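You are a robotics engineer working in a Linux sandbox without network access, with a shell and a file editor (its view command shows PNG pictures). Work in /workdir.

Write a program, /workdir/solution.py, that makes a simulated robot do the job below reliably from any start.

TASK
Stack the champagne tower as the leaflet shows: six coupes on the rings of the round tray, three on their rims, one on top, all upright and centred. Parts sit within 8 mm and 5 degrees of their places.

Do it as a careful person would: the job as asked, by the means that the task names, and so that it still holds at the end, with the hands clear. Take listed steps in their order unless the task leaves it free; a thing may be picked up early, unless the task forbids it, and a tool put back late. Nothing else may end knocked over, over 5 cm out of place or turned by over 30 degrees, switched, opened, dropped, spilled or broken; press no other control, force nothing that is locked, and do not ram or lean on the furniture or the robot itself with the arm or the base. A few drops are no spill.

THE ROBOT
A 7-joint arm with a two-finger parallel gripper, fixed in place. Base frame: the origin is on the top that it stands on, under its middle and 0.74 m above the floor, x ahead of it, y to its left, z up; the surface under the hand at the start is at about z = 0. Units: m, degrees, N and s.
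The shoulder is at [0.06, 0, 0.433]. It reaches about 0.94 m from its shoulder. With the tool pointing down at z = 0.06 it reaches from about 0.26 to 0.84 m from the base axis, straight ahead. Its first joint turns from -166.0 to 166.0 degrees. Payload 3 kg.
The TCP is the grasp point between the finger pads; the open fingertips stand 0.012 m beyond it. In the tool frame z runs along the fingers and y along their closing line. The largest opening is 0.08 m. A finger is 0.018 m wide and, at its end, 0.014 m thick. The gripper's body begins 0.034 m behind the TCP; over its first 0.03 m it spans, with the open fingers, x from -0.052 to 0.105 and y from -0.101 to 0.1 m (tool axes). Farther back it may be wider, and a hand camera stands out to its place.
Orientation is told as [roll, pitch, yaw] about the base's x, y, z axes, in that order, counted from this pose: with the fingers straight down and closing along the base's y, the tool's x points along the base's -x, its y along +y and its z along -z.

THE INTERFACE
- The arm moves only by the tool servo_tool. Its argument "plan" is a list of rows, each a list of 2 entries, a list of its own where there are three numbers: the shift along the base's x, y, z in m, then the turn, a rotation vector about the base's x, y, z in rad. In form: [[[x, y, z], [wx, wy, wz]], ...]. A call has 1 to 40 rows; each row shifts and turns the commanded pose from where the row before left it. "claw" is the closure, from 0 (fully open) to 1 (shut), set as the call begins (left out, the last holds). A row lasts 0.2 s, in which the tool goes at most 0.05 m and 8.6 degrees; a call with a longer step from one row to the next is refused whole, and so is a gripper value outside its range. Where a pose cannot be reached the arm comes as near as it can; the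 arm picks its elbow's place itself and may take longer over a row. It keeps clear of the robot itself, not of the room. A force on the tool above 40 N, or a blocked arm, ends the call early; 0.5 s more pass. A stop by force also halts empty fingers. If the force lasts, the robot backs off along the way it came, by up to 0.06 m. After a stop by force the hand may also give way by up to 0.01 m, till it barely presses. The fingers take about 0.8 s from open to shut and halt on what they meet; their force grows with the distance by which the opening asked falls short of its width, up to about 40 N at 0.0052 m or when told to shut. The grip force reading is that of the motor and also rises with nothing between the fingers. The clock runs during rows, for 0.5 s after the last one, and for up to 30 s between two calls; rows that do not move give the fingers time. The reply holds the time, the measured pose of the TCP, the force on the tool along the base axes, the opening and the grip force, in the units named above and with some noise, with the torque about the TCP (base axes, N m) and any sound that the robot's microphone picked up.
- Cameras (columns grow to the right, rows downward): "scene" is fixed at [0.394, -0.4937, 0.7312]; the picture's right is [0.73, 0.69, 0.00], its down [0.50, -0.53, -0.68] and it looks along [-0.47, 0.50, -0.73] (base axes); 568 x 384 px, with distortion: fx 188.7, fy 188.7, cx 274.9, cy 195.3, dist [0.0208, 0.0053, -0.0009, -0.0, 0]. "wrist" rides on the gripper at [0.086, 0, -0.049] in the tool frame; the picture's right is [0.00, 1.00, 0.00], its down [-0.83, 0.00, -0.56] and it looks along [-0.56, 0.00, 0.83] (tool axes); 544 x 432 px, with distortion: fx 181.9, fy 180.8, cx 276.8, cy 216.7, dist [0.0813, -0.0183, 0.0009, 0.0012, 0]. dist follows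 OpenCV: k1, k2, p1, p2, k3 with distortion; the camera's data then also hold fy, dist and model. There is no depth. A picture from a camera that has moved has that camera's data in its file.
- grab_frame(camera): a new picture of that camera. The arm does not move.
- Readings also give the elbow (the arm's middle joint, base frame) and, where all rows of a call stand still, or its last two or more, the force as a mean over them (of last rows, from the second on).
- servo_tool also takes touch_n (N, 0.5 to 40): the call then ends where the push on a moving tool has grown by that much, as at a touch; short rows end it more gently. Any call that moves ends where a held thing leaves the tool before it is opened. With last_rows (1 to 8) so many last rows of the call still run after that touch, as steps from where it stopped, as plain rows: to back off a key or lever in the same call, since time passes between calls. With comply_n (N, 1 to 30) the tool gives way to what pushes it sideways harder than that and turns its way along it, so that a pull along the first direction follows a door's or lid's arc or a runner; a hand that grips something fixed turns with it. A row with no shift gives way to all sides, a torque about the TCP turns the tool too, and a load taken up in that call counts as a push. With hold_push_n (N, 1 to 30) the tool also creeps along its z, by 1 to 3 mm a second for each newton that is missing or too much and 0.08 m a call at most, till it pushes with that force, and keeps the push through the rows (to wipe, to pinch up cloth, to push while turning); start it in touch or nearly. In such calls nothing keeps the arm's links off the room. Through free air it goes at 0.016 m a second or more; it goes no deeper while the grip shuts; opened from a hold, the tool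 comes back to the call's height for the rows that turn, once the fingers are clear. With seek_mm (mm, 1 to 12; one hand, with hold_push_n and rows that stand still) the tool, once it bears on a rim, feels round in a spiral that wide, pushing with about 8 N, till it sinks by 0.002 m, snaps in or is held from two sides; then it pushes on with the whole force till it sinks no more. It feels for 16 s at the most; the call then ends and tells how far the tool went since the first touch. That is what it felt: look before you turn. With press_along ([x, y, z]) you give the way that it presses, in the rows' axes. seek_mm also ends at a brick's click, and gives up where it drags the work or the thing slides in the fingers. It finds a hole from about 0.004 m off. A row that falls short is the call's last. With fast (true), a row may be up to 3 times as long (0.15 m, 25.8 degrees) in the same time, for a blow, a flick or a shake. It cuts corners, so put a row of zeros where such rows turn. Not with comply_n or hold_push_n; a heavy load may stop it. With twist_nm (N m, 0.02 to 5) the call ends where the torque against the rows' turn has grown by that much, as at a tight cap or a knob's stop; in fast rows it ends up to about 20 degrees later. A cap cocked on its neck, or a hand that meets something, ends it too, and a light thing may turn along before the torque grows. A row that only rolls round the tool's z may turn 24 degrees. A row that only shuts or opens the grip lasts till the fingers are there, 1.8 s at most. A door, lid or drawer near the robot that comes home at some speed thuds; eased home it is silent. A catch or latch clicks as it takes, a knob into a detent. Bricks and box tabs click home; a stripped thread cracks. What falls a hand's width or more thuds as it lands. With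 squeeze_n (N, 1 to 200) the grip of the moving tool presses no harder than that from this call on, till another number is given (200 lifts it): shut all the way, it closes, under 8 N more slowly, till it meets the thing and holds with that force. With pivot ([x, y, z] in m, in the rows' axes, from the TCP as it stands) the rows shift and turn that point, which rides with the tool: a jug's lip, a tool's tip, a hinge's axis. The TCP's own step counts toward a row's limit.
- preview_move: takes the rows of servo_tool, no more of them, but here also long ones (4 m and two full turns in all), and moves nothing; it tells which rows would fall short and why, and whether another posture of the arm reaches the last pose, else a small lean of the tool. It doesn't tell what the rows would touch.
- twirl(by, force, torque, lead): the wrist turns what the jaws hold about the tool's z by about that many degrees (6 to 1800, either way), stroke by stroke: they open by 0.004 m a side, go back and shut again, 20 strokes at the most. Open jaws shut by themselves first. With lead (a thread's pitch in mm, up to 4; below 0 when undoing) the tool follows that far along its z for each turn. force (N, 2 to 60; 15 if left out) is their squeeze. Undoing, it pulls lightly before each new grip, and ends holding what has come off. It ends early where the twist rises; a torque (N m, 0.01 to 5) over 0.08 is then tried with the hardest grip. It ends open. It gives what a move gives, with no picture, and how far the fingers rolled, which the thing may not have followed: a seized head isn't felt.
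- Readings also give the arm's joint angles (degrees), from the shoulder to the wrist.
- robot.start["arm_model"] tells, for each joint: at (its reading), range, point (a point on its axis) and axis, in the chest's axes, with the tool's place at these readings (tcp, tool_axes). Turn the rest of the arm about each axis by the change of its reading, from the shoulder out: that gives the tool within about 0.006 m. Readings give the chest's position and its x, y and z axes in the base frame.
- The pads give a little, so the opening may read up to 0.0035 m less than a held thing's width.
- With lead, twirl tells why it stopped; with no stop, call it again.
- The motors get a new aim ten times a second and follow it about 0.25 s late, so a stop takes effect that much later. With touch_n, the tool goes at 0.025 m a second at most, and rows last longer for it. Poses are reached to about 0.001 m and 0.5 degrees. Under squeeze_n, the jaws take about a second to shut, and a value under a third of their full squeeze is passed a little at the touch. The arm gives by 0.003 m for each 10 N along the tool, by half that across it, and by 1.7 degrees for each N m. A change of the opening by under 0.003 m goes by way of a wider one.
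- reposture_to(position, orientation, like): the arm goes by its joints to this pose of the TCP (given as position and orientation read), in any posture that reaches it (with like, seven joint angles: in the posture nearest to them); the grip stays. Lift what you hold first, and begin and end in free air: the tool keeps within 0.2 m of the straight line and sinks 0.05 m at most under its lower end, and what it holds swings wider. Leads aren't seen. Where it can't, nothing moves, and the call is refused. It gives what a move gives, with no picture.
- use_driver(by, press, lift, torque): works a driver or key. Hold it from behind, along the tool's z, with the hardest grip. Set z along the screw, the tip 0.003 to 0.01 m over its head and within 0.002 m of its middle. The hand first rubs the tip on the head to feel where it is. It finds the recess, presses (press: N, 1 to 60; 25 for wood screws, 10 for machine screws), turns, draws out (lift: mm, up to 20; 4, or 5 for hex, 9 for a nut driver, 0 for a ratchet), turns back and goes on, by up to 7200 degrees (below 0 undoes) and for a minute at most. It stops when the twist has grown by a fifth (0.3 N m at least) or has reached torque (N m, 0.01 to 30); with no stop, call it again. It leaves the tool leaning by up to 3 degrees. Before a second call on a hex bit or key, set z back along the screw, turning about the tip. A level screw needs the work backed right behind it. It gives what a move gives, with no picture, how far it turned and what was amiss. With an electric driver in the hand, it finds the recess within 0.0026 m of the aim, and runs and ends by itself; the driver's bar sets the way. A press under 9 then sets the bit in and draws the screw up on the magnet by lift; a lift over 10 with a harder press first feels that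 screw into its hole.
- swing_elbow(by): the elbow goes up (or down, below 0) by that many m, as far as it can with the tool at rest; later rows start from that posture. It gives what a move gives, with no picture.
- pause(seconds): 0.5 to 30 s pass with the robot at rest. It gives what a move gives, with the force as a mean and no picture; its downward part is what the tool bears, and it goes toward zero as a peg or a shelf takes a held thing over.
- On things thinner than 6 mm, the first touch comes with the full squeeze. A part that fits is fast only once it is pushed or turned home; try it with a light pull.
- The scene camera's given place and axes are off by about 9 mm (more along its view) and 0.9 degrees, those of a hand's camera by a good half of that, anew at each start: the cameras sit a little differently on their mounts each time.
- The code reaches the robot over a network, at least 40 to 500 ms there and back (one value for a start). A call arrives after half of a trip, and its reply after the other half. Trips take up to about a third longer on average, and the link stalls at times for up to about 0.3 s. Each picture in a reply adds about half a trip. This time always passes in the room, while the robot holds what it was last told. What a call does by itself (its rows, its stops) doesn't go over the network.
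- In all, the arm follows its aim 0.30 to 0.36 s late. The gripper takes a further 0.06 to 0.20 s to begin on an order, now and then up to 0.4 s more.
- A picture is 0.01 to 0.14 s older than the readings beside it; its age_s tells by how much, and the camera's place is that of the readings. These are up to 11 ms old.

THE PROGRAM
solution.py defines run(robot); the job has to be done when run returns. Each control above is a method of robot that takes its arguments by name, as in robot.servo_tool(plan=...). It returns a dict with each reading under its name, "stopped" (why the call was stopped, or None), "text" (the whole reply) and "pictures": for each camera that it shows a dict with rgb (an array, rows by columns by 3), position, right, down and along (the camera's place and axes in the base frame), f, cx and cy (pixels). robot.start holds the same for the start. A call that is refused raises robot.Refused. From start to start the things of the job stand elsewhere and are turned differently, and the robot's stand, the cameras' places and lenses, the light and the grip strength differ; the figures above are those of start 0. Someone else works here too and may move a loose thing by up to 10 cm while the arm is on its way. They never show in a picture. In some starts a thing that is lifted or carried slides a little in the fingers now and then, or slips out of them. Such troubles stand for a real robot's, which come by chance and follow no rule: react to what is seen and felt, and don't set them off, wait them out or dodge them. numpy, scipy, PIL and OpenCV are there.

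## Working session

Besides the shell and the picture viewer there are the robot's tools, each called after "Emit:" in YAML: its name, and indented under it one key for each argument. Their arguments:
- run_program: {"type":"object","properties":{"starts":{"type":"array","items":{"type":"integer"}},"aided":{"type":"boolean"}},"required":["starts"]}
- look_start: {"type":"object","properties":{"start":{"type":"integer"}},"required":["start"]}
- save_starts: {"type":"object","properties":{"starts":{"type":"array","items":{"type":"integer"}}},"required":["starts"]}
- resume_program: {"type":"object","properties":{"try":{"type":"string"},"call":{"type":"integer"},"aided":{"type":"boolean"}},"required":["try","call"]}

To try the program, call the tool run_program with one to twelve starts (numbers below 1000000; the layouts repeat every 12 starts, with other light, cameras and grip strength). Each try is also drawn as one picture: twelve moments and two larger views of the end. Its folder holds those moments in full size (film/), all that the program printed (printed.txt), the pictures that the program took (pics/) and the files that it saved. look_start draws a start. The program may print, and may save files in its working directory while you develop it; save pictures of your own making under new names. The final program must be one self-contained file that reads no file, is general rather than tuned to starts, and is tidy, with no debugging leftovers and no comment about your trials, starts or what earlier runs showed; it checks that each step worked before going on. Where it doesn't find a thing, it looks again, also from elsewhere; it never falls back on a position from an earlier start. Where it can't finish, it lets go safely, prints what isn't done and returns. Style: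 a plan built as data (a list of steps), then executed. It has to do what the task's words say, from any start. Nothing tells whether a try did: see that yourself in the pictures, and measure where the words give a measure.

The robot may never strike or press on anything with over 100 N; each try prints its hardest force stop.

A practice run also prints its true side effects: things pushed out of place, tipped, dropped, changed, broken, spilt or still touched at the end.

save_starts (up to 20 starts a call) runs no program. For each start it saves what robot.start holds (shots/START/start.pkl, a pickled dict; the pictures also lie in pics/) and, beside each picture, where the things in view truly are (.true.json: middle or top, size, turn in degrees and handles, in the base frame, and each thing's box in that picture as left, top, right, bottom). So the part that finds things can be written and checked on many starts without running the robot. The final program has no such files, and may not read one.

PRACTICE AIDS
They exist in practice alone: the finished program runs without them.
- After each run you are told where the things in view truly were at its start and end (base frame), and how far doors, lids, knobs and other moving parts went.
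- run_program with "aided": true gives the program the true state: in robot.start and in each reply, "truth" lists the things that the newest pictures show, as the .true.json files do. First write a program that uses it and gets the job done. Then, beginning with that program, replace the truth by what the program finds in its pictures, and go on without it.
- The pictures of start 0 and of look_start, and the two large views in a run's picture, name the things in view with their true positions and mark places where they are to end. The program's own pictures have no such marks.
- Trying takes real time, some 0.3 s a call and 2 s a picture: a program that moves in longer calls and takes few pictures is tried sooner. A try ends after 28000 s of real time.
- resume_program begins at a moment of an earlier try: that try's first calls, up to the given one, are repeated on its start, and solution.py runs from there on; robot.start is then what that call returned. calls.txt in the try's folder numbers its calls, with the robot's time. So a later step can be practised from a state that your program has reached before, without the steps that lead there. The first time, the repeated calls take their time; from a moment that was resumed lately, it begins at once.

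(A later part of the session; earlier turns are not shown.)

Emit:
run_program:
  starts: [36,37,38,39,40,41,42,43,44,45,46,47]
  aided: true

```text
start 36: the program ran to its end; ended at 455 s after 288 calls; force stops 0; side effects: none; picture: runs/017_start36/film.png
truly, at the start (base frame, m): tower tray middle [0.299, -0.039, 0.008], turned -84.0 degrees; champagne coupe middle [0.226, 0.185, 0.045], turned -90.0 degrees; champagne coupe middle [0.326, 0.196, 0.045], turned -96.0 degrees; champagne coupe middle [0.43, 0.185, 0.045], turned -90.0 degrees; champagne coupe middle [0.25, 0.311, 0.045], turned -105.0 degrees; champagne coupe middle [0.406, 0.309, 0.045], turned -96.0 degrees; champagne coupe middle [0.155, -0.277, 0.045], turned -89.0 degrees; champagne coupe middle [0.279, -0.27, 0.045], turned -80.0 degrees; champagne coupe middle [0.43, -0.265, 0.045], turned -90.0 degrees; champagne coupe middle [0.226, -0.374, 0.045], turned -90.0 degrees; champagne coupe middle [0.43, -0.372, 0.045], turned -86.0 degrees; leaflet middle [0.582, -0.04, 0.133], turned -90.0 degrees
truly, at the end (base frame, m): tower tray middle [0.299, -0.039, 0.008], turned -84.0 degrees; champagne coupe middle [0.348, -0.034, 0.05], turned -150.0 degrees; champagne coupe middle [0.277, -0.085, 0.05], turned -89.0 degrees; champagne coupe middle [0.27, 0.0, 0.05], turned -29.0 degrees; champagne coupe middle [0.32, 0.005, 0.14], turned -92.0 degrees; champagne coupe middle [0.356, -0.12, 0.05], turned -128.0 degrees; champagne coupe middle [0.299, -0.039, 0.23], turned -101.0 degrees; champagne coupe middle [0.202, -0.05, 0.05], turned -116.0 degrees; champagne coupe middle [0.341, 0.05, 0.05], turned -133.0 degrees; champagne coupe middle [0.25, -0.045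, 0.14], turned -98.0 degrees; champagne coupe middle [0.327, -0.081, 0.14], turned 23.0 degrees; leaflet middle [0.582, -0.04, 0.133], turned -90.0 degrees
Setback: the coupe is no longer where it was
The tower stands.

start 37: the program ran to its end; ended at 554 s after 308 calls; force stops 0; side effects: none; picture: runs/017_start37/film.png
truly, at the start (base frame, m): tower tray middle [0.476, -0.311, 0.008], turned -180.0 degrees; champagne coupe middle [0.555, -0.096, 0.045], turned -157.0 degrees; champagne coupe middle [0.686, -0.31, 0.045], turned -174.0 degrees; champagne coupe middle [0.686, -0.416, 0.045], turned -178.0 degrees; champagne coupe middle [0.749, -0.207, 0.045], turned 173.0 degrees; champagne coupe middle [0.819, -0.422, 0.045], turned -167.0 degrees; champagne coupe middle [0.233, -0.161, 0.045], turned 162.0 degrees; champagne coupe middle [0.229, -0.305, 0.045], turned -170.0 degrees; champagne coupe middle [0.234, -0.426, 0.045], turned -177.0 degrees; champagne coupe middle [0.092, -0.261, 0.045], turned 148.0 degrees; champagne coupe middle [0.082, -0.391, 0.045], turned -169.0 degrees
truly, at the end (base frame, m): tower tray middle [0.476, -0.311, 0.008], turned -180.0 degrees; champagne coupe middle [0.474, -0.215, 0.05], turned -172.0 degrees; champagne coupe middle [0.432, -0.287, 0.05], turned -141.0 degrees; champagne coupe middle [0.391, -0.362, 0.05], turned 114.0 degrees; champagne coupe middle [0.476, -0.363, 0.05], turned -138.0 degrees; champagne coupe middle [0.477, -0.314, 0.23], turned 64.0 degrees; champagne coupe middle [0.432, -0.338, 0.14], turned 94.0 degrees; champagne coupe middle [0.561, -0.363, 0.05], turned 131.0 degrees; champagne coupe middle [0.518, -0.338, 0.14], turned -136.0 degrees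; champagne coupe middle [0.475, -0.262, 0.14], turned -102.0 degrees; leaflet middle [0.46, -0.582, 0.133], turned 180.0 degrees
Setback: the coupe slid in the fingers
Setback: the coupe is no longer where it was
The tower stands.

start 38: the program ran to its end; ended at 503 s after 303 calls; force stops 0; side effects: none; picture: runs/017_start38/film.png
truly, at the start (base frame, m): tower tray middle [0.463, -0.306, 0.008], turned -175.0 degrees; champagne coupe middle [0.698, -0.154, 0.045], turned 170.0 degrees; champagne coupe middle [0.683, -0.315, 0.045], turned 174.0 degrees; champagne coupe middle [0.691, -0.42, 0.045], turned 177.0 degrees; champagne coupe middle [0.828, -0.201, 0.045], turned 161.0 degrees; champagne coupe middle [0.81, -0.325, 0.045], turned -159.0 degrees; champagne coupe middle [0.231, -0.194, 0.045], turned 178.0 degrees; champagne coupe middle [0.229, -0.304, 0.045], turned -169.0 degrees; champagne coupe middle [0.235, -0.43, 0.045], turned 180.0 degrees; champagne coupe middle [0.109, -0.273, 0.045], turned 177.0 degrees; champagne coupe middle [0.107, -0.446, 0.045], turned 157.0 degrees; gold-rimmed flute middle [-0.055, -0.315, 0.072], turned -180.0 degrees; gin miniature middle [-0.065, -0.415, 0.051], turned 180.0 degrees; lemon spiral middle [-0.092, -0.21, 0.013], turned -90.0 degrees; garnish dish middle [-0.12, -0.21, 0.005], turned -180.0 degrees
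truly, at the end (base frame, m): tower tray middle [0.463, -0.306, 0.008], turned -175.0 degrees; champagne coupe middle [0.467, -0.355, 0.05], turned 175.0 degrees; champagne coupe middle [0.454, -0.209, 0.05], turned -143.0 degrees; champagne coupe middle [0.418, -0.285, 0.05], turned -145.0 degrees; champagne coupe middle [0.422, -0.335, 0.14], turned -169.0 degrees; champagne coupe middle [0.462, -0.306, 0.23], turned -98.0 degrees; champagne coupe middle [0.552, -0.347, 0.05], turned -124.0 degrees; champagne coupe middle [0.381, -0.362, 0.05], turned 153.0 degrees; champagne coupe middle [0.458, -0.257, 0.14], turned -83.0 degrees; champagne coupe middle [0.507, -0.329, 0.14], turned 180.0 degrees; leaflet middle [0.46, -0.582, 0.133], turned 180.0 degrees
Setback: the coupe is no longer where it was
The tower stands.

start 39: the program ran to its end; ended at 389 s after 260 calls; force stops 0; side effects: none; picture: runs/017_start39/film.png
truly, at the start (base frame, m): tower tray middle [0.547, 0.103, 0.008], turned -137.0 degrees; champagne coupe middle [0.628, 0.324, 0.045], turned -125.0 degrees; champagne coupe middle [0.711, 0.258, 0.045], turned -135.0 degrees; champagne coupe middle [0.78, 0.193, 0.045], turned -137.0 degrees; champagne coupe middle [0.709, 0.426, 0.045], turned -102.0 degrees; champagne coupe middle [0.835, 0.33, 0.045], turned -113.0 degrees; champagne coupe middle [0.257, 0.048, 0.045], turned -106.0 degrees; champagne coupe middle [0.387, -0.049, 0.045], turned -145.0 degrees; champagne coupe middle [0.461, -0.117, 0.045], turned -135.0 degrees; champagne coupe middle [0.255, -0.116, 0.045], turned -127.0 degrees; champagne coupe middle [0.379, -0.234, 0.045], turned -123.0 degrees; leaflet middle [0.737, -0.086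, 0.133], turned -135.0 degrees
truly, at the end (base frame, m): tower tray middle [0.547, 0.103, 0.008], turned -137.0 degrees; champagne coupe middle [0.56, 0.15, 0.05], turned -105.0 degrees; champagne coupe middle [0.518, 0.008, 0.05], turned -121.0 degrees; champagne coupe middle [0.58, 0.069, 0.05], turned 127.0 degrees; champagne coupe middle [0.511, 0.139, 0.14], turned -80.0 degrees; champagne coupe middle [0.546, 0.102, 0.23], turned 118.0 degrees; champagne coupe middle [0.595, 0.113, 0.14], turned -111.0 degrees; champagne coupe middle [0.498, 0.091, 0.05], turned -99.0 degrees; champagne coupe middle [0.479, 0.174, 0.05], turned -81.0 degrees; champagne coupe middle [0.533, 0.056, 0.14], turned -143.0 degrees; champagne coupe middle [0.642, 0.125, 0.05], turned -107.0 degrees; leaflet middle [0.737, -0.086, 0.133], turned -135.0 degrees
The tower stands.

start 40: the program ran to its end; ended at 451 s after 294 calls; force stops 0; side effects: none; picture: runs/017_start40/film.png
truly, at the start (base frame, m): tower tray middle [0.552, 0.108, 0.008], turned -137.0 degrees; champagne coupe middle [0.637, 0.337, 0.045], turned -138.0 degrees; champagne coupe middle [0.723, 0.26, 0.045], turned -131.0 degrees; champagne coupe middle [0.787, 0.185, 0.045], turned -134.0 degrees; champagne coupe middle [0.71, 0.447, 0.045], turned -145.0 degrees; champagne coupe middle [0.823, 0.376, 0.045], turned -132.0 degrees; champagne coupe middle [0.27, 0.031, 0.045], turned -134.0 degrees; champagne coupe middle [0.364, -0.036, 0.045], turned -132.0 degrees; champagne coupe middle [0.453, -0.116, 0.045], turned -152.0 degrees; champagne coupe middle [0.275, -0.112, 0.045], turned -123.0 degrees; champagne coupe middle [0.383, -0.228, 0.045], turned -114.0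 degrees; gin miniature middle [0.247, -0.339, 0.051], turned -135.0 degrees; gold-rimmed flute middle [0.184, -0.262, 0.072], turned -135.0 degrees; champagne piccolo middle [0.184, -0.403, 0.095], turned -135.0 degrees; gold-rimmed flute middle [0.113, -0.332, 0.072], turned -135.0 degrees; leaflet middle [0.737, -0.086, 0.133], turned -135.0 degrees
truly, at the end (base frame, m): tower tray middle [0.552, 0.108, 0.008], turned -137.0 degrees; champagne coupe middle [0.525, 0.014, 0.05], turned -123.0 degrees; champagne coupe middle [0.567, 0.154, 0.05], turned 178.0 degrees; champagne coupe middle [0.586, 0.072, 0.05], turned 136.0 degrees; champagne coupe middle [0.518, 0.145, 0.14], turned -123.0 degrees; champagne coupe middle [0.55, 0.109, 0.23], turned 94.0 degrees; champagne coupe middle [0.601, 0.119, 0.14], turned -137.0 degrees; champagne coupe middle [0.504, 0.096, 0.05], turned -73.0 degrees; champagne coupe middle [0.484, 0.181, 0.05], turned -138.0 degrees; champagne coupe middle [0.537, 0.06, 0.14], turned -118.0 degrees; champagne coupe middle [0.648, 0.129, 0.05], turned -95.0 degrees; leaflet middle [0.737, -0.086, 0.133], turned -135.0 degrees
The tower stands.

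start 41: the program ran to its end; ended at 648 s after 356 calls; force stops 0; side effects: none; picture: runs/017_start41/film.png
truly, at the start (base frame, m): tower tray middle [0.467, -0.295, 0.008], turned -179.0 degrees; champagne coupe middle [0.679, -0.188, 0.045], turned -175.0 degrees; champagne coupe middle [0.687, -0.332, 0.045], turned 177.0 degrees; champagne coupe middle [0.685, -0.43, 0.045], turned 180.0 degrees; champagne coupe middle [0.806, -0.218, 0.045], turned -146.0 degrees; champagne coupe middle [0.803, -0.389, 0.045], turned -175.0 degrees; champagne coupe middle [0.215, -0.145, 0.045], turned 164.0 degrees; champagne coupe middle [0.245, -0.326, 0.045], turned 161.0 degrees; champagne coupe middle [0.235, -0.43, 0.045], turned 180.0 degrees; champagne coupe middle [0.112, -0.263, 0.045], turned -175.0 degrees; champagne coupe middle [0.096, -0.371, 0.045], turned 174.0 degrees; leaflet middle [0.46, -0.582, 0.133], turned 180.0 degrees
truly, at the end (base frame, m): tower tray middle [0.467, -0.295, 0.008], turned -179.0 degrees; champagne coupe middle [0.421, -0.269, 0.05], turned -155.0 degrees; champagne coupe middle [0.372, -0.345, 0.05], turned -132.0 degrees; champagne coupe middle [0.511, -0.266, 0.05], turned 86.0 degrees; champagne coupe middle [0.433, -0.396, 0.05], turned -94.0 degrees; champagne coupe middle [0.489, -0.333, 0.04], turned -5.0 degrees; champagne coupe middle [0.411, -0.32, 0.14], turned 106.0 degrees; champagne coupe middle [0.465, -0.196, 0.05], turned -170.0 degrees; champagne coupe middle [0.727, -0.395, 0.045], turned 43.0 degrees; champagne coupe middle [0.542, -0.371, 0.05], turned -148.0 degrees; champagne coupe middle [0.466, -0.243, 0.14], turned -156.0 degrees
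Setback: stopped in row 11: the held thing left the tool; the commanded pose is now the m
Setback: no coupe for the next place is in reach
Setback: no coupe for the next place is in reach
Setback: no coupe for the next place is in reach
Setback: a coupe still lies on its side
Setback: no coupe for the next place is in reach
Setback: no coupe for the next place is in reach
Setback: no coupe for the next place is in reach
Setback: no coupe for the next place is in reach
Not done: no coupe stands well at these places (tier, number): [(0, 1), (0, 3), (0, 2), (1, 1), (1, 2), (2, 0)]

start 42: the program ran to its end; ended at 469 s after 294 calls; force stops 0; side effects: none; picture: runs/017_start42/film.png
truly, at the start (base frame, m): tower tray middle [0.458, -0.308, 0.008], turned -178.0 degrees; champagne coupe middle [0.686, -0.183, 0.045], turned -171.0 degrees; champagne coupe middle [0.681, -0.324, 0.045], turned -166.0 degrees; champagne coupe middle [0.677, -0.428, 0.045], turned -177.0 degrees; champagne coupe middle [0.829, -0.2, 0.045], turned 162.0 degrees; champagne coupe middle [0.846, -0.326, 0.045], turned 171.0 degrees; champagne coupe middle [0.227, -0.221, 0.045], turned 177.0 degrees; champagne coupe middle [0.246, -0.329, 0.045], turned 179.0 degrees; champagne coupe middle [0.245, -0.429, 0.045], turned -179.0 degrees; champagne coupe middle [0.1, -0.261, 0.045], turned -168.0 degrees; champagne coupe middle [0.094, -0.384, 0.045], turned -164.0 degrees; leaflet middle [0.46, -0.582, 0.133], turned 180.0 degrees
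truly, at the end (base frame, m): tower tray middle [0.458, -0.308, 0.008], turned -178.0 degrees; champagne coupe middle [0.414, -0.285, 0.05], turned 175.0 degrees; champagne coupe middle [0.454, -0.21, 0.05], turned -127.0 degrees; champagne coupe middle [0.373, -0.361, 0.05], turned 107.0 degrees; champagne coupe middle [0.416, -0.335, 0.14], turned -173.0 degrees; champagne coupe middle [0.458, -0.306, 0.23], turned 32.0 degrees; champagne coupe middle [0.46, -0.357, 0.05], turned 148.0 degrees; champagne coupe middle [0.499, -0.283, 0.05], turned 147.0 degrees; champagne coupe middle [0.545, -0.355, 0.05], turned 121.0 degrees; champagne coupe middle [0.5, -0.333, 0.14], turned -94.0 degrees; champagne coupe middle [0.457, -0.257, 0.14], turned -99.0 degrees; leaflet middle [0.46, -0.582, 0.133], turned 180.0 degrees
The tower stands.

start 43: the program ran to its end; ended at 591 s after 374 calls; force stops 0; side effects: none; picture: runs/017_start43/film.png
truly, at the start (base frame, m): tower tray middle [0.288, -0.043, 0.008], turned -94.0 degrees; champagne coupe middle [0.223, 0.185, 0.045], turned -86.0 degrees; champagne coupe middle [0.324, 0.192, 0.045], turned -86.0 degrees; champagne coupe middle [0.421, 0.189, 0.045], turned -92.0 degrees; champagne coupe middle [0.252, 0.334, 0.045], turned -93.0 degrees; champagne coupe middle [0.423, 0.302, 0.045], turned -110.0 degrees; champagne coupe middle [0.185, -0.269, 0.045], turned -85.0 degrees; champagne coupe middle [0.316, -0.272, 0.045], turned -98.0 degrees; champagne coupe middle [0.423, -0.274, 0.045], turned -87.0 degrees; champagne coupe middle [0.208, -0.411, 0.045], turned -92.0 degrees; champagne coupe middle [0.429, -0.382, 0.045], turned -105.0 degrees; leaflet middle [0.582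, -0.04, 0.133], turned -90.0 degrees
truly, at the end (base frame, m): tower tray middle [0.288, -0.043, 0.008], turned -94.0 degrees; champagne coupe middle [0.237, -0.04, 0.14], turned -134.0 degrees; champagne coupe middle [0.26, -0.084, 0.05], turned -109.0 degrees; champagne coupe middle [0.265, 0.001, 0.05], turned -18.0 degrees; champagne coupe middle [0.288, -0.043, 0.23], turned -68.0 degrees; champagne coupe middle [0.31, -0.087, 0.14], turned -67.0 degrees; champagne coupe middle [0.336, -0.046, 0.05], turned -38.0 degrees; champagne coupe middle [0.188, -0.036, 0.05], turned -166.0 degrees; champagne coupe middle [0.341, 0.039, 0.05], turned -118.0 degrees; champagne coupe middle [0.313, -0.001, 0.14], turned -101.0 degrees; champagne coupe middle [0.331, -0.131, 0.05], turned -24.0 degrees; leaflet middle [0.582, -0.04, 0.133], turned -90.0 degrees
Setback: stopped in row 7: the force on the tool changed by as much as was asked; the com
Setback: the arm fell short
Setback: stopped in row 8: the force on the tool changed by as much as was asked; the com
The tower stands.

start 44: the program ran to its end; ended at 538 s after 350 calls; force stops 0; side effects: none; picture: runs/017_start44/film.png
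truly, at the start (base frame, m): tower tray middle [0.534, 0.117, 0.008], turned -129.0 degrees; champagne coupe middle [0.584, 0.393, 0.045], turned -131.0 degrees; champagne coupe middle [0.725, 0.257, 0.045], turned -128.0 degrees; champagne coupe middle [0.788, 0.18, 0.045], turned -135.0 degrees; champagne coupe middle [0.705, 0.454, 0.045], turned -137.0 degrees; champagne coupe middle [0.877, 0.244, 0.045], turned -148.0 degrees; champagne coupe middle [0.288, 0.036, 0.045], turned -139.0 degrees; champagne coupe middle [0.366, -0.048, 0.045], turned -134.0 degrees; champagne coupe middle [0.456, -0.119, 0.045], turned -137.0 degrees; champagne coupe middle [0.254, -0.098, 0.045], turned -144.0 degrees; champagne coupe middle [0.362, -0.197, 0.045], turned -158.0 degrees
truly, at the end (base frame, m): tower tray middle [0.534, 0.117, 0.008], turned -129.0 degrees; champagne coupe middle [0.543, 0.164, 0.05], turned -116.0 degrees; champagne coupe middle [0.574, 0.084, 0.05], turned -30.0 degrees; champagne coupe middle [0.489, 0.098, 0.05], turned -68.0 degrees; champagne coupe middle [0.496, 0.148, 0.14], turned -115.0 degrees; champagne coupe middle [0.535, 0.116, 0.23], turned 96.0 degrees; champagne coupe middle [0.526, 0.066, 0.14], turned -174.0 degrees; champagne coupe middle [0.46, 0.18, 0.05], turned -71.0 degrees; champagne coupe middle [0.518, 0.018, 0.05], turned 156.0 degrees; champagne coupe middle [0.582, 0.135, 0.14], turned -100.0 degrees; champagne coupe middle [0.626, 0.15, 0.05], turned -129.0 degrees; leaflet middle [0.734, -0.088, 0.133], turned -135.0 degrees
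Setback: the coupe is no longer where it was
Setback: the coupe slid in the fingers
Setback: the coupe slid in the fingers
The tower stands.

start 45: the program ran to its end; ended at 524 s after 307 calls; force stops 0; side effects: none; picture: runs/017_start45/film.png
truly, at the start (base frame, m): tower tray middle [0.457, -0.305, 0.008], turned 179.0 degrees; champagne coupe middle [0.667, -0.207, 0.045], turned -175.0 degrees; champagne coupe middle [0.68, -0.32, 0.045], turned 170.0 degrees; champagne coupe middle [0.692, -0.426, 0.045], turned 179.0 degrees; champagne coupe middle [0.819, -0.203, 0.045], turned -172.0 degrees; champagne coupe middle [0.824, -0.403, 0.045], turned -169.0 degrees; champagne coupe middle [0.236, -0.217, 0.045], turned 175.0 degrees; champagne coupe middle [0.233, -0.329, 0.045], turned 180.0 degrees; champagne coupe middle [0.239, -0.429, 0.045], turned -180.0 degrees; champagne coupe middle [0.09, -0.253, 0.045], turned 155.0 degrees; champagne coupe middle [0.12, -0.381, 0.045], turned -148.0 degrees; leaflet middle [0.46, -0.582, 0.133], turned 180.0 degrees
truly, at the end (base frame, m): tower tray middle [0.457, -0.305, 0.008], turned 179.0 degrees; champagne coupe middle [0.413, -0.28, 0.05], turned 169.0 degrees; champagne coupe middle [0.458, -0.205, 0.05], turned -150.0 degrees; champagne coupe middle [0.369, -0.352, 0.05], turned 53.0 degrees; champagne coupe middle [0.414, -0.328, 0.14], turned -156.0 degrees; champagne coupe middle [0.456, -0.305, 0.23], turned 62.0 degrees; champagne coupe middle [0.455, -0.355, 0.05], turned 151.0 degrees; champagne coupe middle [0.5, -0.282, 0.05], turned 158.0 degrees; champagne coupe middle [0.541, -0.355, 0.05], turned 116.0 degrees; champagne coupe middle [0.5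, -0.329, 0.14], turned -146.0 degrees; champagne coupe middle [0.458, -0.253, 0.14], turned -74.0 degrees
Setback: the coupe is no longer where it was
The tower stands.

start 46: the program ran to its end; ended at 441 s after 265 calls; force stops 0; side effects: none; picture: runs/017_start46/film.png
truly, at the start (base frame, m): tower tray middle [0.454, -0.308, 0.008], turned 177.0 degrees; champagne coupe middle [0.68, -0.153, 0.045], turned 162.0 degrees; champagne coupe middle [0.691, -0.318, 0.045], turned -173.0 degrees; champagne coupe middle [0.679, -0.426, 0.045], turned 177.0 degrees; champagne coupe middle [0.831, -0.244, 0.045], turned 169.0 degrees; champagne coupe middle [0.801, -0.361, 0.045], turned 172.0 degrees; champagne coupe middle [0.209, -0.157, 0.045], turned 177.0 degrees; champagne coupe middle [0.236, -0.329, 0.045], turned -171.0 degrees; champagne coupe middle [0.235, -0.43, 0.045], turned 180.0 degrees; champagne coupe middle [0.102, -0.254, 0.045], turned 167.0 degrees; champagne coupe middle [0.091, -0.427, 0.045], turned 165.0 degrees
truly, at the end (base frame, m): tower tray middle [0.454, -0.308, 0.008], turned 177.0 degrees; champagne coupe middle [0.451, -0.356, 0.05], turned 147.0 degrees; champagne coupe middle [0.366, -0.351, 0.05], turned -143.0 degrees; champagne coupe middle [0.498, -0.286, 0.05], turned 102.0 degrees; champagne coupe middle [0.409, -0.331, 0.14], turned -146.0 degrees; champagne coupe middle [0.497, -0.335, 0.14], turned 46.0 degrees; champagne coupe middle [0.453, -0.307, 0.23], turned 140.0 degrees; champagne coupe middle [0.414, -0.281, 0.05], turned -124.0 degrees; champagne coupe middle [0.46, -0.21, 0.05], turned -166.0 degrees; champagne coupe middle [0.457, -0.257, 0.14], turned -65.0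 degrees; champagne coupe middle [0.536, -0.362, 0.05], turned -172.0 degrees; leaflet middle [0.46, -0.582, 0.133], turned 180.0 degrees
The tower stands.

start 47: the program ran to its end; ended at 512 s after 298 calls; force stops 0; side effects: none; picture: runs/017_start47/film.png
truly, at the start (base frame, m): tower tray middle [0.307, -0.057, 0.008], turned -91.0 degrees; champagne coupe middle [0.21, 0.18, 0.045], turned -90.0 degrees; champagne coupe middle [0.312, 0.159, 0.045], turned -100.0 degrees; champagne coupe middle [0.423, 0.157, 0.045], turned -81.0 degrees; champagne coupe middle [0.248, 0.3, 0.045], turned -71.0 degrees; champagne coupe middle [0.466, 0.309, 0.045], turned -100.0 degrees; champagne coupe middle [0.201, -0.27, 0.045], turned -99.0 degrees; champagne coupe middle [0.32, -0.265, 0.045], turned -90.0 degrees; champagne coupe middle [0.426, -0.271, 0.045], turned -85.0 degrees; champagne coupe middle [0.266, -0.375, 0.045], turned -90.0 degrees; champagne coupe middle [0.404, -0.385, 0.045], turned -96.0 degrees; leaflet middle [0.582, -0.04, 0.133], turned -90.0 degrees; gin miniature middle [0.415, -0.565, 0.051], turned -90.0 degrees; gold-rimmed flute middle [0.315, -0.555, 0.072], turned -90.0 degrees
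truly, at the end (base frame, m): tower tray middle [0.307, -0.057, 0.008], turned -91.0 degrees; champagne coupe middle [0.256, -0.056, 0.14], turned -134.0 degrees; champagne coupe middle [0.358, 0.028, 0.05], turned -155.0 degrees; champagne coupe middle [0.28, -0.099, 0.05], turned -59.0 degrees; champagne coupe middle [0.354, -0.143, 0.05], turned -177.0 degrees; champagne coupe middle [0.307, -0.058, 0.23], turned -33.0 degrees; champagne coupe middle [0.355, -0.057, 0.05], turned -81.0 degrees; champagne coupe middle [0.283, -0.014, 0.05], turned -89.0 degrees; champagne coupe middle [0.208, -0.055, 0.05], turned -152.0 degrees; champagne coupe middle [0.332, -0.013, 0.14], turned -103.0 degrees; champagne coupe middle [0.331, -0.1, 0.14], turned -7.0 degrees; leaflet middle [0.582, -0.04, 0.133], turned -90.0 degrees
Setback: the coupe is no longer where it was
The tower stands.
```

```bash
cd /workdir/dev; python3 sum.py 017
```

```text
== 017_start36 maxq3 40 unw 0 pics 89 final 10 10 maxoff 2.5 minq 0.59 rounds 5 / 5
   #165 SETBACK the coupe is no longer where it was (0.1721 -0.2336 0.1351) 0.0223
== 017_start37 maxq3 35 unw 0 pics 97 final 10 10 maxoff 4.1 minq 0.55 rounds 6 / 6
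   slide #41 slid 5.6 0.7 moved 5.947 tilt 1.174
   #41 SETBACK the coupe slid in the fingers (0.4777 -0.3278 0.1164) 0.0032
   slide #122 slid  5.4 -0.6 moved 5.896 tilt 0.4125
   #135 SETBACK the coupe is no longer where it was (0.733 -0.2508 0.1309) 0.0221
== 017_start38 maxq3 36 unw 0 pics 93 final 10 10 maxoff 2.7 minq 0.44 rounds 6 / 5
   #76 SETBACK the coupe is no longer where it was (0.2784 -0.4272 0.1308) 0.0226
== 017_start39 maxq3 44 unw 0 pics 84 final 10 10 maxoff 2.3 minq 0.53 rounds 4 / 4
== 017_start40 maxq3 44 unw 0 pics 85 final 10 10 maxoff 5.0 minq 0.51 rounds 4 / 4
== 017_start41 maxq3 156 unw 1 pics 118 final 9 4 maxoff 4.8 minq 0.65 rounds 12 / 12
   #138  TEXT servo_tool heard: thud | stopped in row 11: the held thing left the tool; the commanded pose is now the measured one (0.447 -0.4028 0.2067)
   #138 SETBACK stopped in row 11: the held thing left the tool; the commanded pose is now the measured one (0.447 -0.4028 0.2067) 0
   #142  NEW champagne coupe (0.299 -0.401 0.035) 84
   #260 SETBACK no coupe for the next place is in reach (0.3744 -0.2602 0.3805) 0.0224
   #268 SETBACK no coupe for the next place is in reach (0.3772 -0.2572 0.3816) 0.0224
   #277 SETBACK no coupe for the next place is in reach (0.3839 -0.2493 0.3831) 0.0224
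   slide #299 slid  3.9 -1.2 moved 7.884 tilt 3.125
   #300  TEXT servo_tool the forearm leant on something, up to 15 N (0.7452 -0.3633 0.1362) 0.0041 (120.2 -66.6 -140.9 82.3 -111.1 28.1 76.3)
   #302  TEXT servo_tool the forearm leant on something, up to 17 N (0.7456 -0.3624 0.1336) 0.0041 (120.5 -66.8 -140.9 82.2 -111 28.9 76.4)
   #303  TEXT servo_tool the forearm leant on something, up to 27 N (0.7457 -0.3623 0.1342) 0.0041 (120.3 -66.9 -140.8 82.2 -111 28.4 76)
   #304  TEXT servo_tool the forearm leant on something, up to 28 N (0.7446 -0.3628 0.1334) 0.0041 (120.4 -66.7 -141 82.3 -111.5 29.1 76.7)
   #305  TEXT servo_tool the forearm leant on something, up to 40 N | hardest press of base, trunk or arm so far: 39 N (0.7421 -0.3613 0.0972) 0.0041 (11
   #306  NEW champagne coupe (0.501 -0.317 0.127) 35
   #307  TEXT servo_tool the forearm leant on something, up to 4 N | hardest press of base, trunk or arm so far: 39 N (0.7448 -0.3628 0.1014) 0.0041 (119
   #316  NEW champagne coupe (0.489 -0.333 0.04) 84
   #323 SETBACK a coupe still lies on its side (0.5611 -0.2734 0.3815) 0.0219
   #332 SETBACK no coupe for the next place is in reach (0.5729 -0.2452 0.381) 0.0219
   #340 SETBACK no coupe for the next place is in reach (0.5578 -0.2765 0.3791) 0.0219
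   #348 SETBACK no coupe for the next place is in reach (0.5683 -0.2518 0.3791) 0.0219
   #356 SETBACK no coupe for the next place is in reach (0.5893 -0.2083 0.378) 0.0219
== 017_start42 maxq3 30 unw 0 pics 87 final 10 10 maxoff 3.3 minq 0.45 rounds 5 / 4
== 017_start43 maxq3 100 unw 0 pics 106 final 10 10 maxoff 4.3 minq 0.7 rounds 6 / 6
   #27 SETBACK stopped in row 7: the force on the tool changed by as much as was asked; the commanded pose now lies on the row's line, as far along as th
   #40 SETBACK the arm fell short (0.3815 0.0008 0.3841) 0.0223
   slide #62 slid  0.9094 -1.3196 moved 5.312 tilt 2.105
   #65 SETBACK stopped in row 8: the force on the tool changed by as much as was asked; the commanded pose now lies on the row's line, as far along as th
   slide #67 slid  2.6 -1.1 moved 6.02 tilt 3.384
   slide #94 slid -2.2 -2.2 moved 5.248 tilt 1.768
   slide #264 slid  1.9026 -1.1253 moved 6.385 tilt 4.413
== 017_start44 maxq3 41 unw 0 pics 103 final 10 10 maxoff 4.1 minq 0.55 rounds 7 / 7
   #34 SETBACK the coupe is no longer where it was (0.7018 0.2151 0.132) 0.0225
   slide #60 slid 10.2 1.6 moved 11.28 tilt 1.78
   #60 SETBACK the coupe slid in the fingers (0.6029 0.3599 0.1152) 0.0039
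   slide #161 slid 12.2 2.2 moved 15.7 tilt 4.661
   #161 SETBACK the coupe slid in the fingers (0.7831 0.2772 0.116) 0.0046
   slide #298 slid -1.4253 -1.8982 moved 4.097 tilt 2.018
== 017_start45 maxq3 34 unw 0 pics 89 final 10 10 maxoff 3.6 minq 0.52 rounds 5 / 5
   #206 SETBACK the coupe is no longer where it was (0.7808 -0.2296 0.1334) 0.0227
== 017_start46 maxq3 44 unw 0 pics 83 final 10 10 maxoff 2.7 minq 0.51 rounds 4 / 4
== 017_start47 maxq3 140 unw 1 pics 89 final 10 10 maxoff 3.1 minq 0.68 rounds 5 / 5
   slide #19 slid -1.9241 -1.8248 moved 4.407 tilt 1.955
   #218 SETBACK the coupe is no longer where it was (0.3595 -0.3806 0.1299) 0.0223
```

```bash
cd /workdir; awk -F'[# ]' '$2>=14 && $2<=70' runs/017_start43/log.txt | grep -v "count\|survey\|tray again\|sight" | cut -c1-215 | grep -v "PIC.* 0\.3[78][0-9]*) (" | head -48; echo; awk -F'[# ]' '$2>=130 && $2<=138 || $2>=284 && $2<=301' runs/017_start41/log.txt | grep  "PIC\|CHOOSE\|hold" | cut -c1-215
```

```text
#14  PIC wrist t 24.4 (0.3997 0.1496 0.1335) (11.8 31.5 -19.1) 0.0233 q (1 20 13 145 35 40 4)
#14  TRUE (0.421 0.189 0.045) 0 (0 0.09)
#20 pinch [-0.0006 0.0007 -0.0002] 0.0054 38.1 (0.7 0.3 0.5)
#22  PIC wrist t 35.4 (0.4046 0.1566 0.1179) (11.6 31.4 -19.3) 0.0054 q (0 24 15 143 35 38 5)
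#22  TRUE (0.42 0.191 0.075) 1 (0.029 0.121)
#22 hold [0.4196 0.1911 0.0762] tilt 0.9736 slid [-1.2844 -1.6972] moved 2.606 [[0.9 0.7]] 0.0054
#24  PIC wrist t 39 (0.2096 -0.0712 0.1173) (11.1 31.4 16.1) 0.0054 q (-8 11 -11 172 -12 29 -20)
#24  TRUE (0.202 -0.035 0.074) 1 (0.029 0.12)
#24 hold [ 0.2012 -0.0345 0.0769] tilt 0.7536 slid [-2.6 -1.6] moved 2.884 [[0.7333 0.7333]] 0.0054
#26  PIC wrist t 43.9 (0.199 -0.0728 0.2058) (10.9 32 17.8) 0.0054 q (102 63 -88 172 56 79 -74)
#26  TRUE (0.19 -0.037 0.163) 0 (0.118 0.208)
#26 hold [ 0.1892 -0.0368 0.1651] tilt 0.4396 slid [-2.5 -1.7] moved 1.26 [[0.8167 0.6667]] 0.0054
#27 SETBACK stopped in row 7: the force on the tool changed by as much as was asked; the commanded pose now lies on the row's line, as far along as the tool got (0.1983 -0.0735 0.1836) 0.0054
#29  PIC wrist t 51.7 (0.4098 0.1557 0.1097) (10.7 31.8 -19.6) 0.0054 q (86 63 -66 136 84 88 -19)
#29  TRUE (0.424 0.19 0.067) 0 (0.021 0.112)
#29 hold [0.4241 0.1902 0.0678] tilt 0.1767 slid [-1.5147 -1.5101] moved 0.5997 [[0.8833 0.7167]] 0.0054
#34  TEXT swing_elbow out of reach, approached as far as the arm can: row 1 (0.4056 0.1493 0.1325) 0.0223 (46.7 24.9 -29.8 141.4 52.8 52.8 -6.5)
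#36  TEXT swing_elbow out of reach, approached as far as the arm can: row 1 (0.2811 -0.2489 0.3801) 0.0223 (-40.8 -36.1 -7.8 160.4 -5.3 55.5 -55.7)
#37  NEW gold-rimmed flute (0.315 -0.555 0.072) 0
#40 SETBACK the arm fell short (0.3815 0.0008 0.3841) 0.0223
#46  TEXT swing_elbow out of reach, approached as far as the arm can: row 1 (0.3957 0.015 0.3791) 0.0223 (-26.1 -20.4 27.3 143.4 7.6 79.5 -7.5)
#49  TEXT swing_elbow out of reach, approached as far as the arm can: row 1 (0.3556 0.1426 0.3763) 0.0223 (-7.4 -23.6 26.5 146.6 18.3 78.7 11.7)
#51 CHOOSE (0 10.68 [0.3228 0.1927 0. ] [ 0.1889 -0.0371 0.005 ] 1.638 [ 0.3 33.5 0.1 11.7 31.5 -60.2] [ 0.2 -28.7 0.1 11.7 31.5 47. ]) 480
#53  TEXT swing_elbow out of reach, approached as far as the arm can: row 1 (0.2962 0.1505 0.1345) 0.0223 (-4.2 12.7 25.8 162.2 56.3 31.3 -3.3)
#54  PIC wrist t 94.8 (0.2962 0.1505 0.1345) (11.8 31.4 -26.6) 0.0223 q (-4 12 25 162 56 31 -3)
#54  TRUE (0.324 0.192 0.045) 0 (0 0.09)
#58 pinch [0.0003 0.0002 0.0012] 0.0043 37.8 (-0.6 0.9 0.7)
#60  PIC wrist t 103.5 (0.3014 0.1605 0.1203) (11.7 31.4 -26.6) 0.0043 q (-5 17 27 159 56 28 -3)
#60  TRUE (0.32 0.193 0.076) 1 (0.031 0.122)
#60 hold [0.3201 0.1926 0.0771] tilt 0.7998 slid [ 0.1 -2.1] moved 2.212 [[0.9 0.6]] 0.0043
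#62  PIC wrist t 106.6 (0.2057 -0.0693 0.1137) (11.5 31.7 16.3) 0.0037 q (-9 12 -9 172 -13 28 -19)
#62  TRUE (0.195 -0.033 0.067) 2 (0.02 0.114)
#62 hold [ 0.1943 -0.0333 0.0696] tilt 2.105 slid [ 0.9094 -1.3196] moved 5.312 [[0.8167 0.7667]] 0.0037
#64  PIC wrist t 111.5 (0.1981 -0.074 0.2066) (11 31.7 18.2) 0.0037 q (102 62 -89 173 55 78 -74)
#64  TRUE (0.186 -0.039 0.16) 2 (0.113 0.207)
#64 hold [ 0.1858 -0.0389 0.1624] tilt 1.882 slid [ 0.662 -1.3693] moved 0.5282 [[0.7833 0.7667]] 0.0037
#65 SETBACK stopped in row 8: the force on the tool changed by as much as was asked; the commanded pose now lies on the row's line, as far along as the tool got (0.1997 -0.0716 0.1897) 0.0037
#67  PIC wrist t 118.9 (0.3047 0.1591 0.114) (10.7 29.6 -27.1) 0.0037 q (107 61 -69 156 97 87 -16)
#67  TRUE (0.32 0.193 0.066) 3 (0.018 0.114)
#67 hold [0.3196 0.1933 0.0677] tilt 3.384 slid [ 2.6 -1.1] moved 6.02 [[0.9 0.7667]] 0.0037

#135  PIC wrist t 200.8 (0.2724 -0.4354 0.1149) (-10.2 -0.2 -97.7) 0.004 q (-54 28 -8 133 -10 24 46)
#135 hold [ 0.2348 -0.43 0.0749] tilt 0.3753 slid [-0.4787 -0.3896] moved 1.311 [[0.85 0.95]] 0.004
#137  PIC wrist t 202.6 (0.3517 -0.4292 0.1164) (-10.1 -0.1 -90.2) 0.004 q (-50 31 -4 126 -12 28 47)
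#137 hold [ 0.3138 -0.4288 0.0765] tilt 0.4103 slid [-0.6412 -0.2943] moved 0.795 [[0.9 0.95]] 0.004
#286  PIC wrist t 476 (0.2974 -0.3355 0.3803) (-0.2 12.2 -84.6) 0.0224 q (-27 -15 -28 140 -1 64 31)
#288  PIC wrist t 477.9 (0.3616 -0.2763 0.3815) (0.2 -0.4 -102.6) 0.0224 q (-27 -21 -14 148 -7 52 65)
#289 CHOOSE (0 5.971 [ 0.3427 -0.4101 0.031 ] [ 0.7263 -0.3948 0. ] 0 [ 0.5 -65.9 0.1 27.1 31.7 -95.9] [ 0.8 -27.8 0.1 -13.8 -43.2 3.3]) 6
#292  PIC wrist t 496.5 (0.2083 -0.4259 0.0645) (27 31.5 -161.9) 0.0224 q (60 -55 -156 141 -45 -30 104)
#297  PIC wrist t 503.7 (0.2479 -0.4261 0.0878) (27.7 31.6 -163.2) 0.0045 q (56 -56 -144 146 -20 -30 86)
#297 hold [ 0.2955 -0.401 0.0651] tilt 83.41 slid [ 1.3453 -1.156 ] moved 1.53 [[0.8167 0.9667]] 0.0045
#299  PIC wrist t 510.7 (0.7479 -0.3631 0.2094) (-12 -43.3 -25.4) 0.0041 q (117 -58 -138 87 -109 29 76)
#299 hold [ 0.7318 -0.3975 0.1625] tilt 3.125 slid [ 3.9 -1.2] moved 7.884 [[0.8 0.9333]] 0.0041
#301  PIC wrist t 515.5 (0.7452 -0.3633 0.1362) (-11 -40.5 -26.1) 0.0041 q (120 -66 -140 82 -111 28 76)
#301 hold [ 0.7272 -0.3956 0.0888] tilt 0.64 slid [ 3.7 -1.4] moved 0.6921 [[0.75 1. ]] 0.0041
```

```bash
cd /workdir; ls; ls dev; cat dev/mk.sh; wc -l dev/p*.py
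```

```text
dev
pics
runs
shots
solution.py
start0
a.png
cache_013_start24.pkl
cache_013_start25.pkl
cache_013_start26.pkl
cache_013_start27.pkl
cache_013_start28.pkl
cache_013_start29.pkl
cache_013_start31.pkl
cache_013_start35.pkl
cache_014_start1.pkl
cache_014_start3.pkl
cam.py
devtail.py
feat.py
fk.py
lay.py
lib0.py
main.py
maps.png
mk.sh
old
ov.py
p1.py
p2.py
p2b.py
p3.py
p4.py
p5.py
sc.png
slides.py
sum.py
t1.py
t10.py
t11.py
t12.py
t13.py
t14.py
t15.py
t2.py
t3.py
t4.py
t5.py
t6.py
t7.py
t8.py
t9.py
v12.pkl
v13.pkl
v15.pkl
v16.pkl
v18.pkl
v19.pkl
v20.pkl
v22.pkl
v23.pkl
wr.png
#!/bin/bash
cd /workdir/dev; cat p1.py p2.py p2b.py p3.py p4.py p5.py > main.py
if [ "$1" = final ]; then python3 strip.py main.py > ../solution.py; else (cat main.py; echo "INJECT = ${1:-None}"; cat devtail.py) > ../solution.py; fi
python3 -c "import ast;ast.parse(open('../solution.py').read())"
   98 dev/p1.py
  310 dev/p2.py
   31 dev/p2b.py
  349 dev/p3.py
  112 dev/p4.py
  295 dev/p5.py
 1195 total
```

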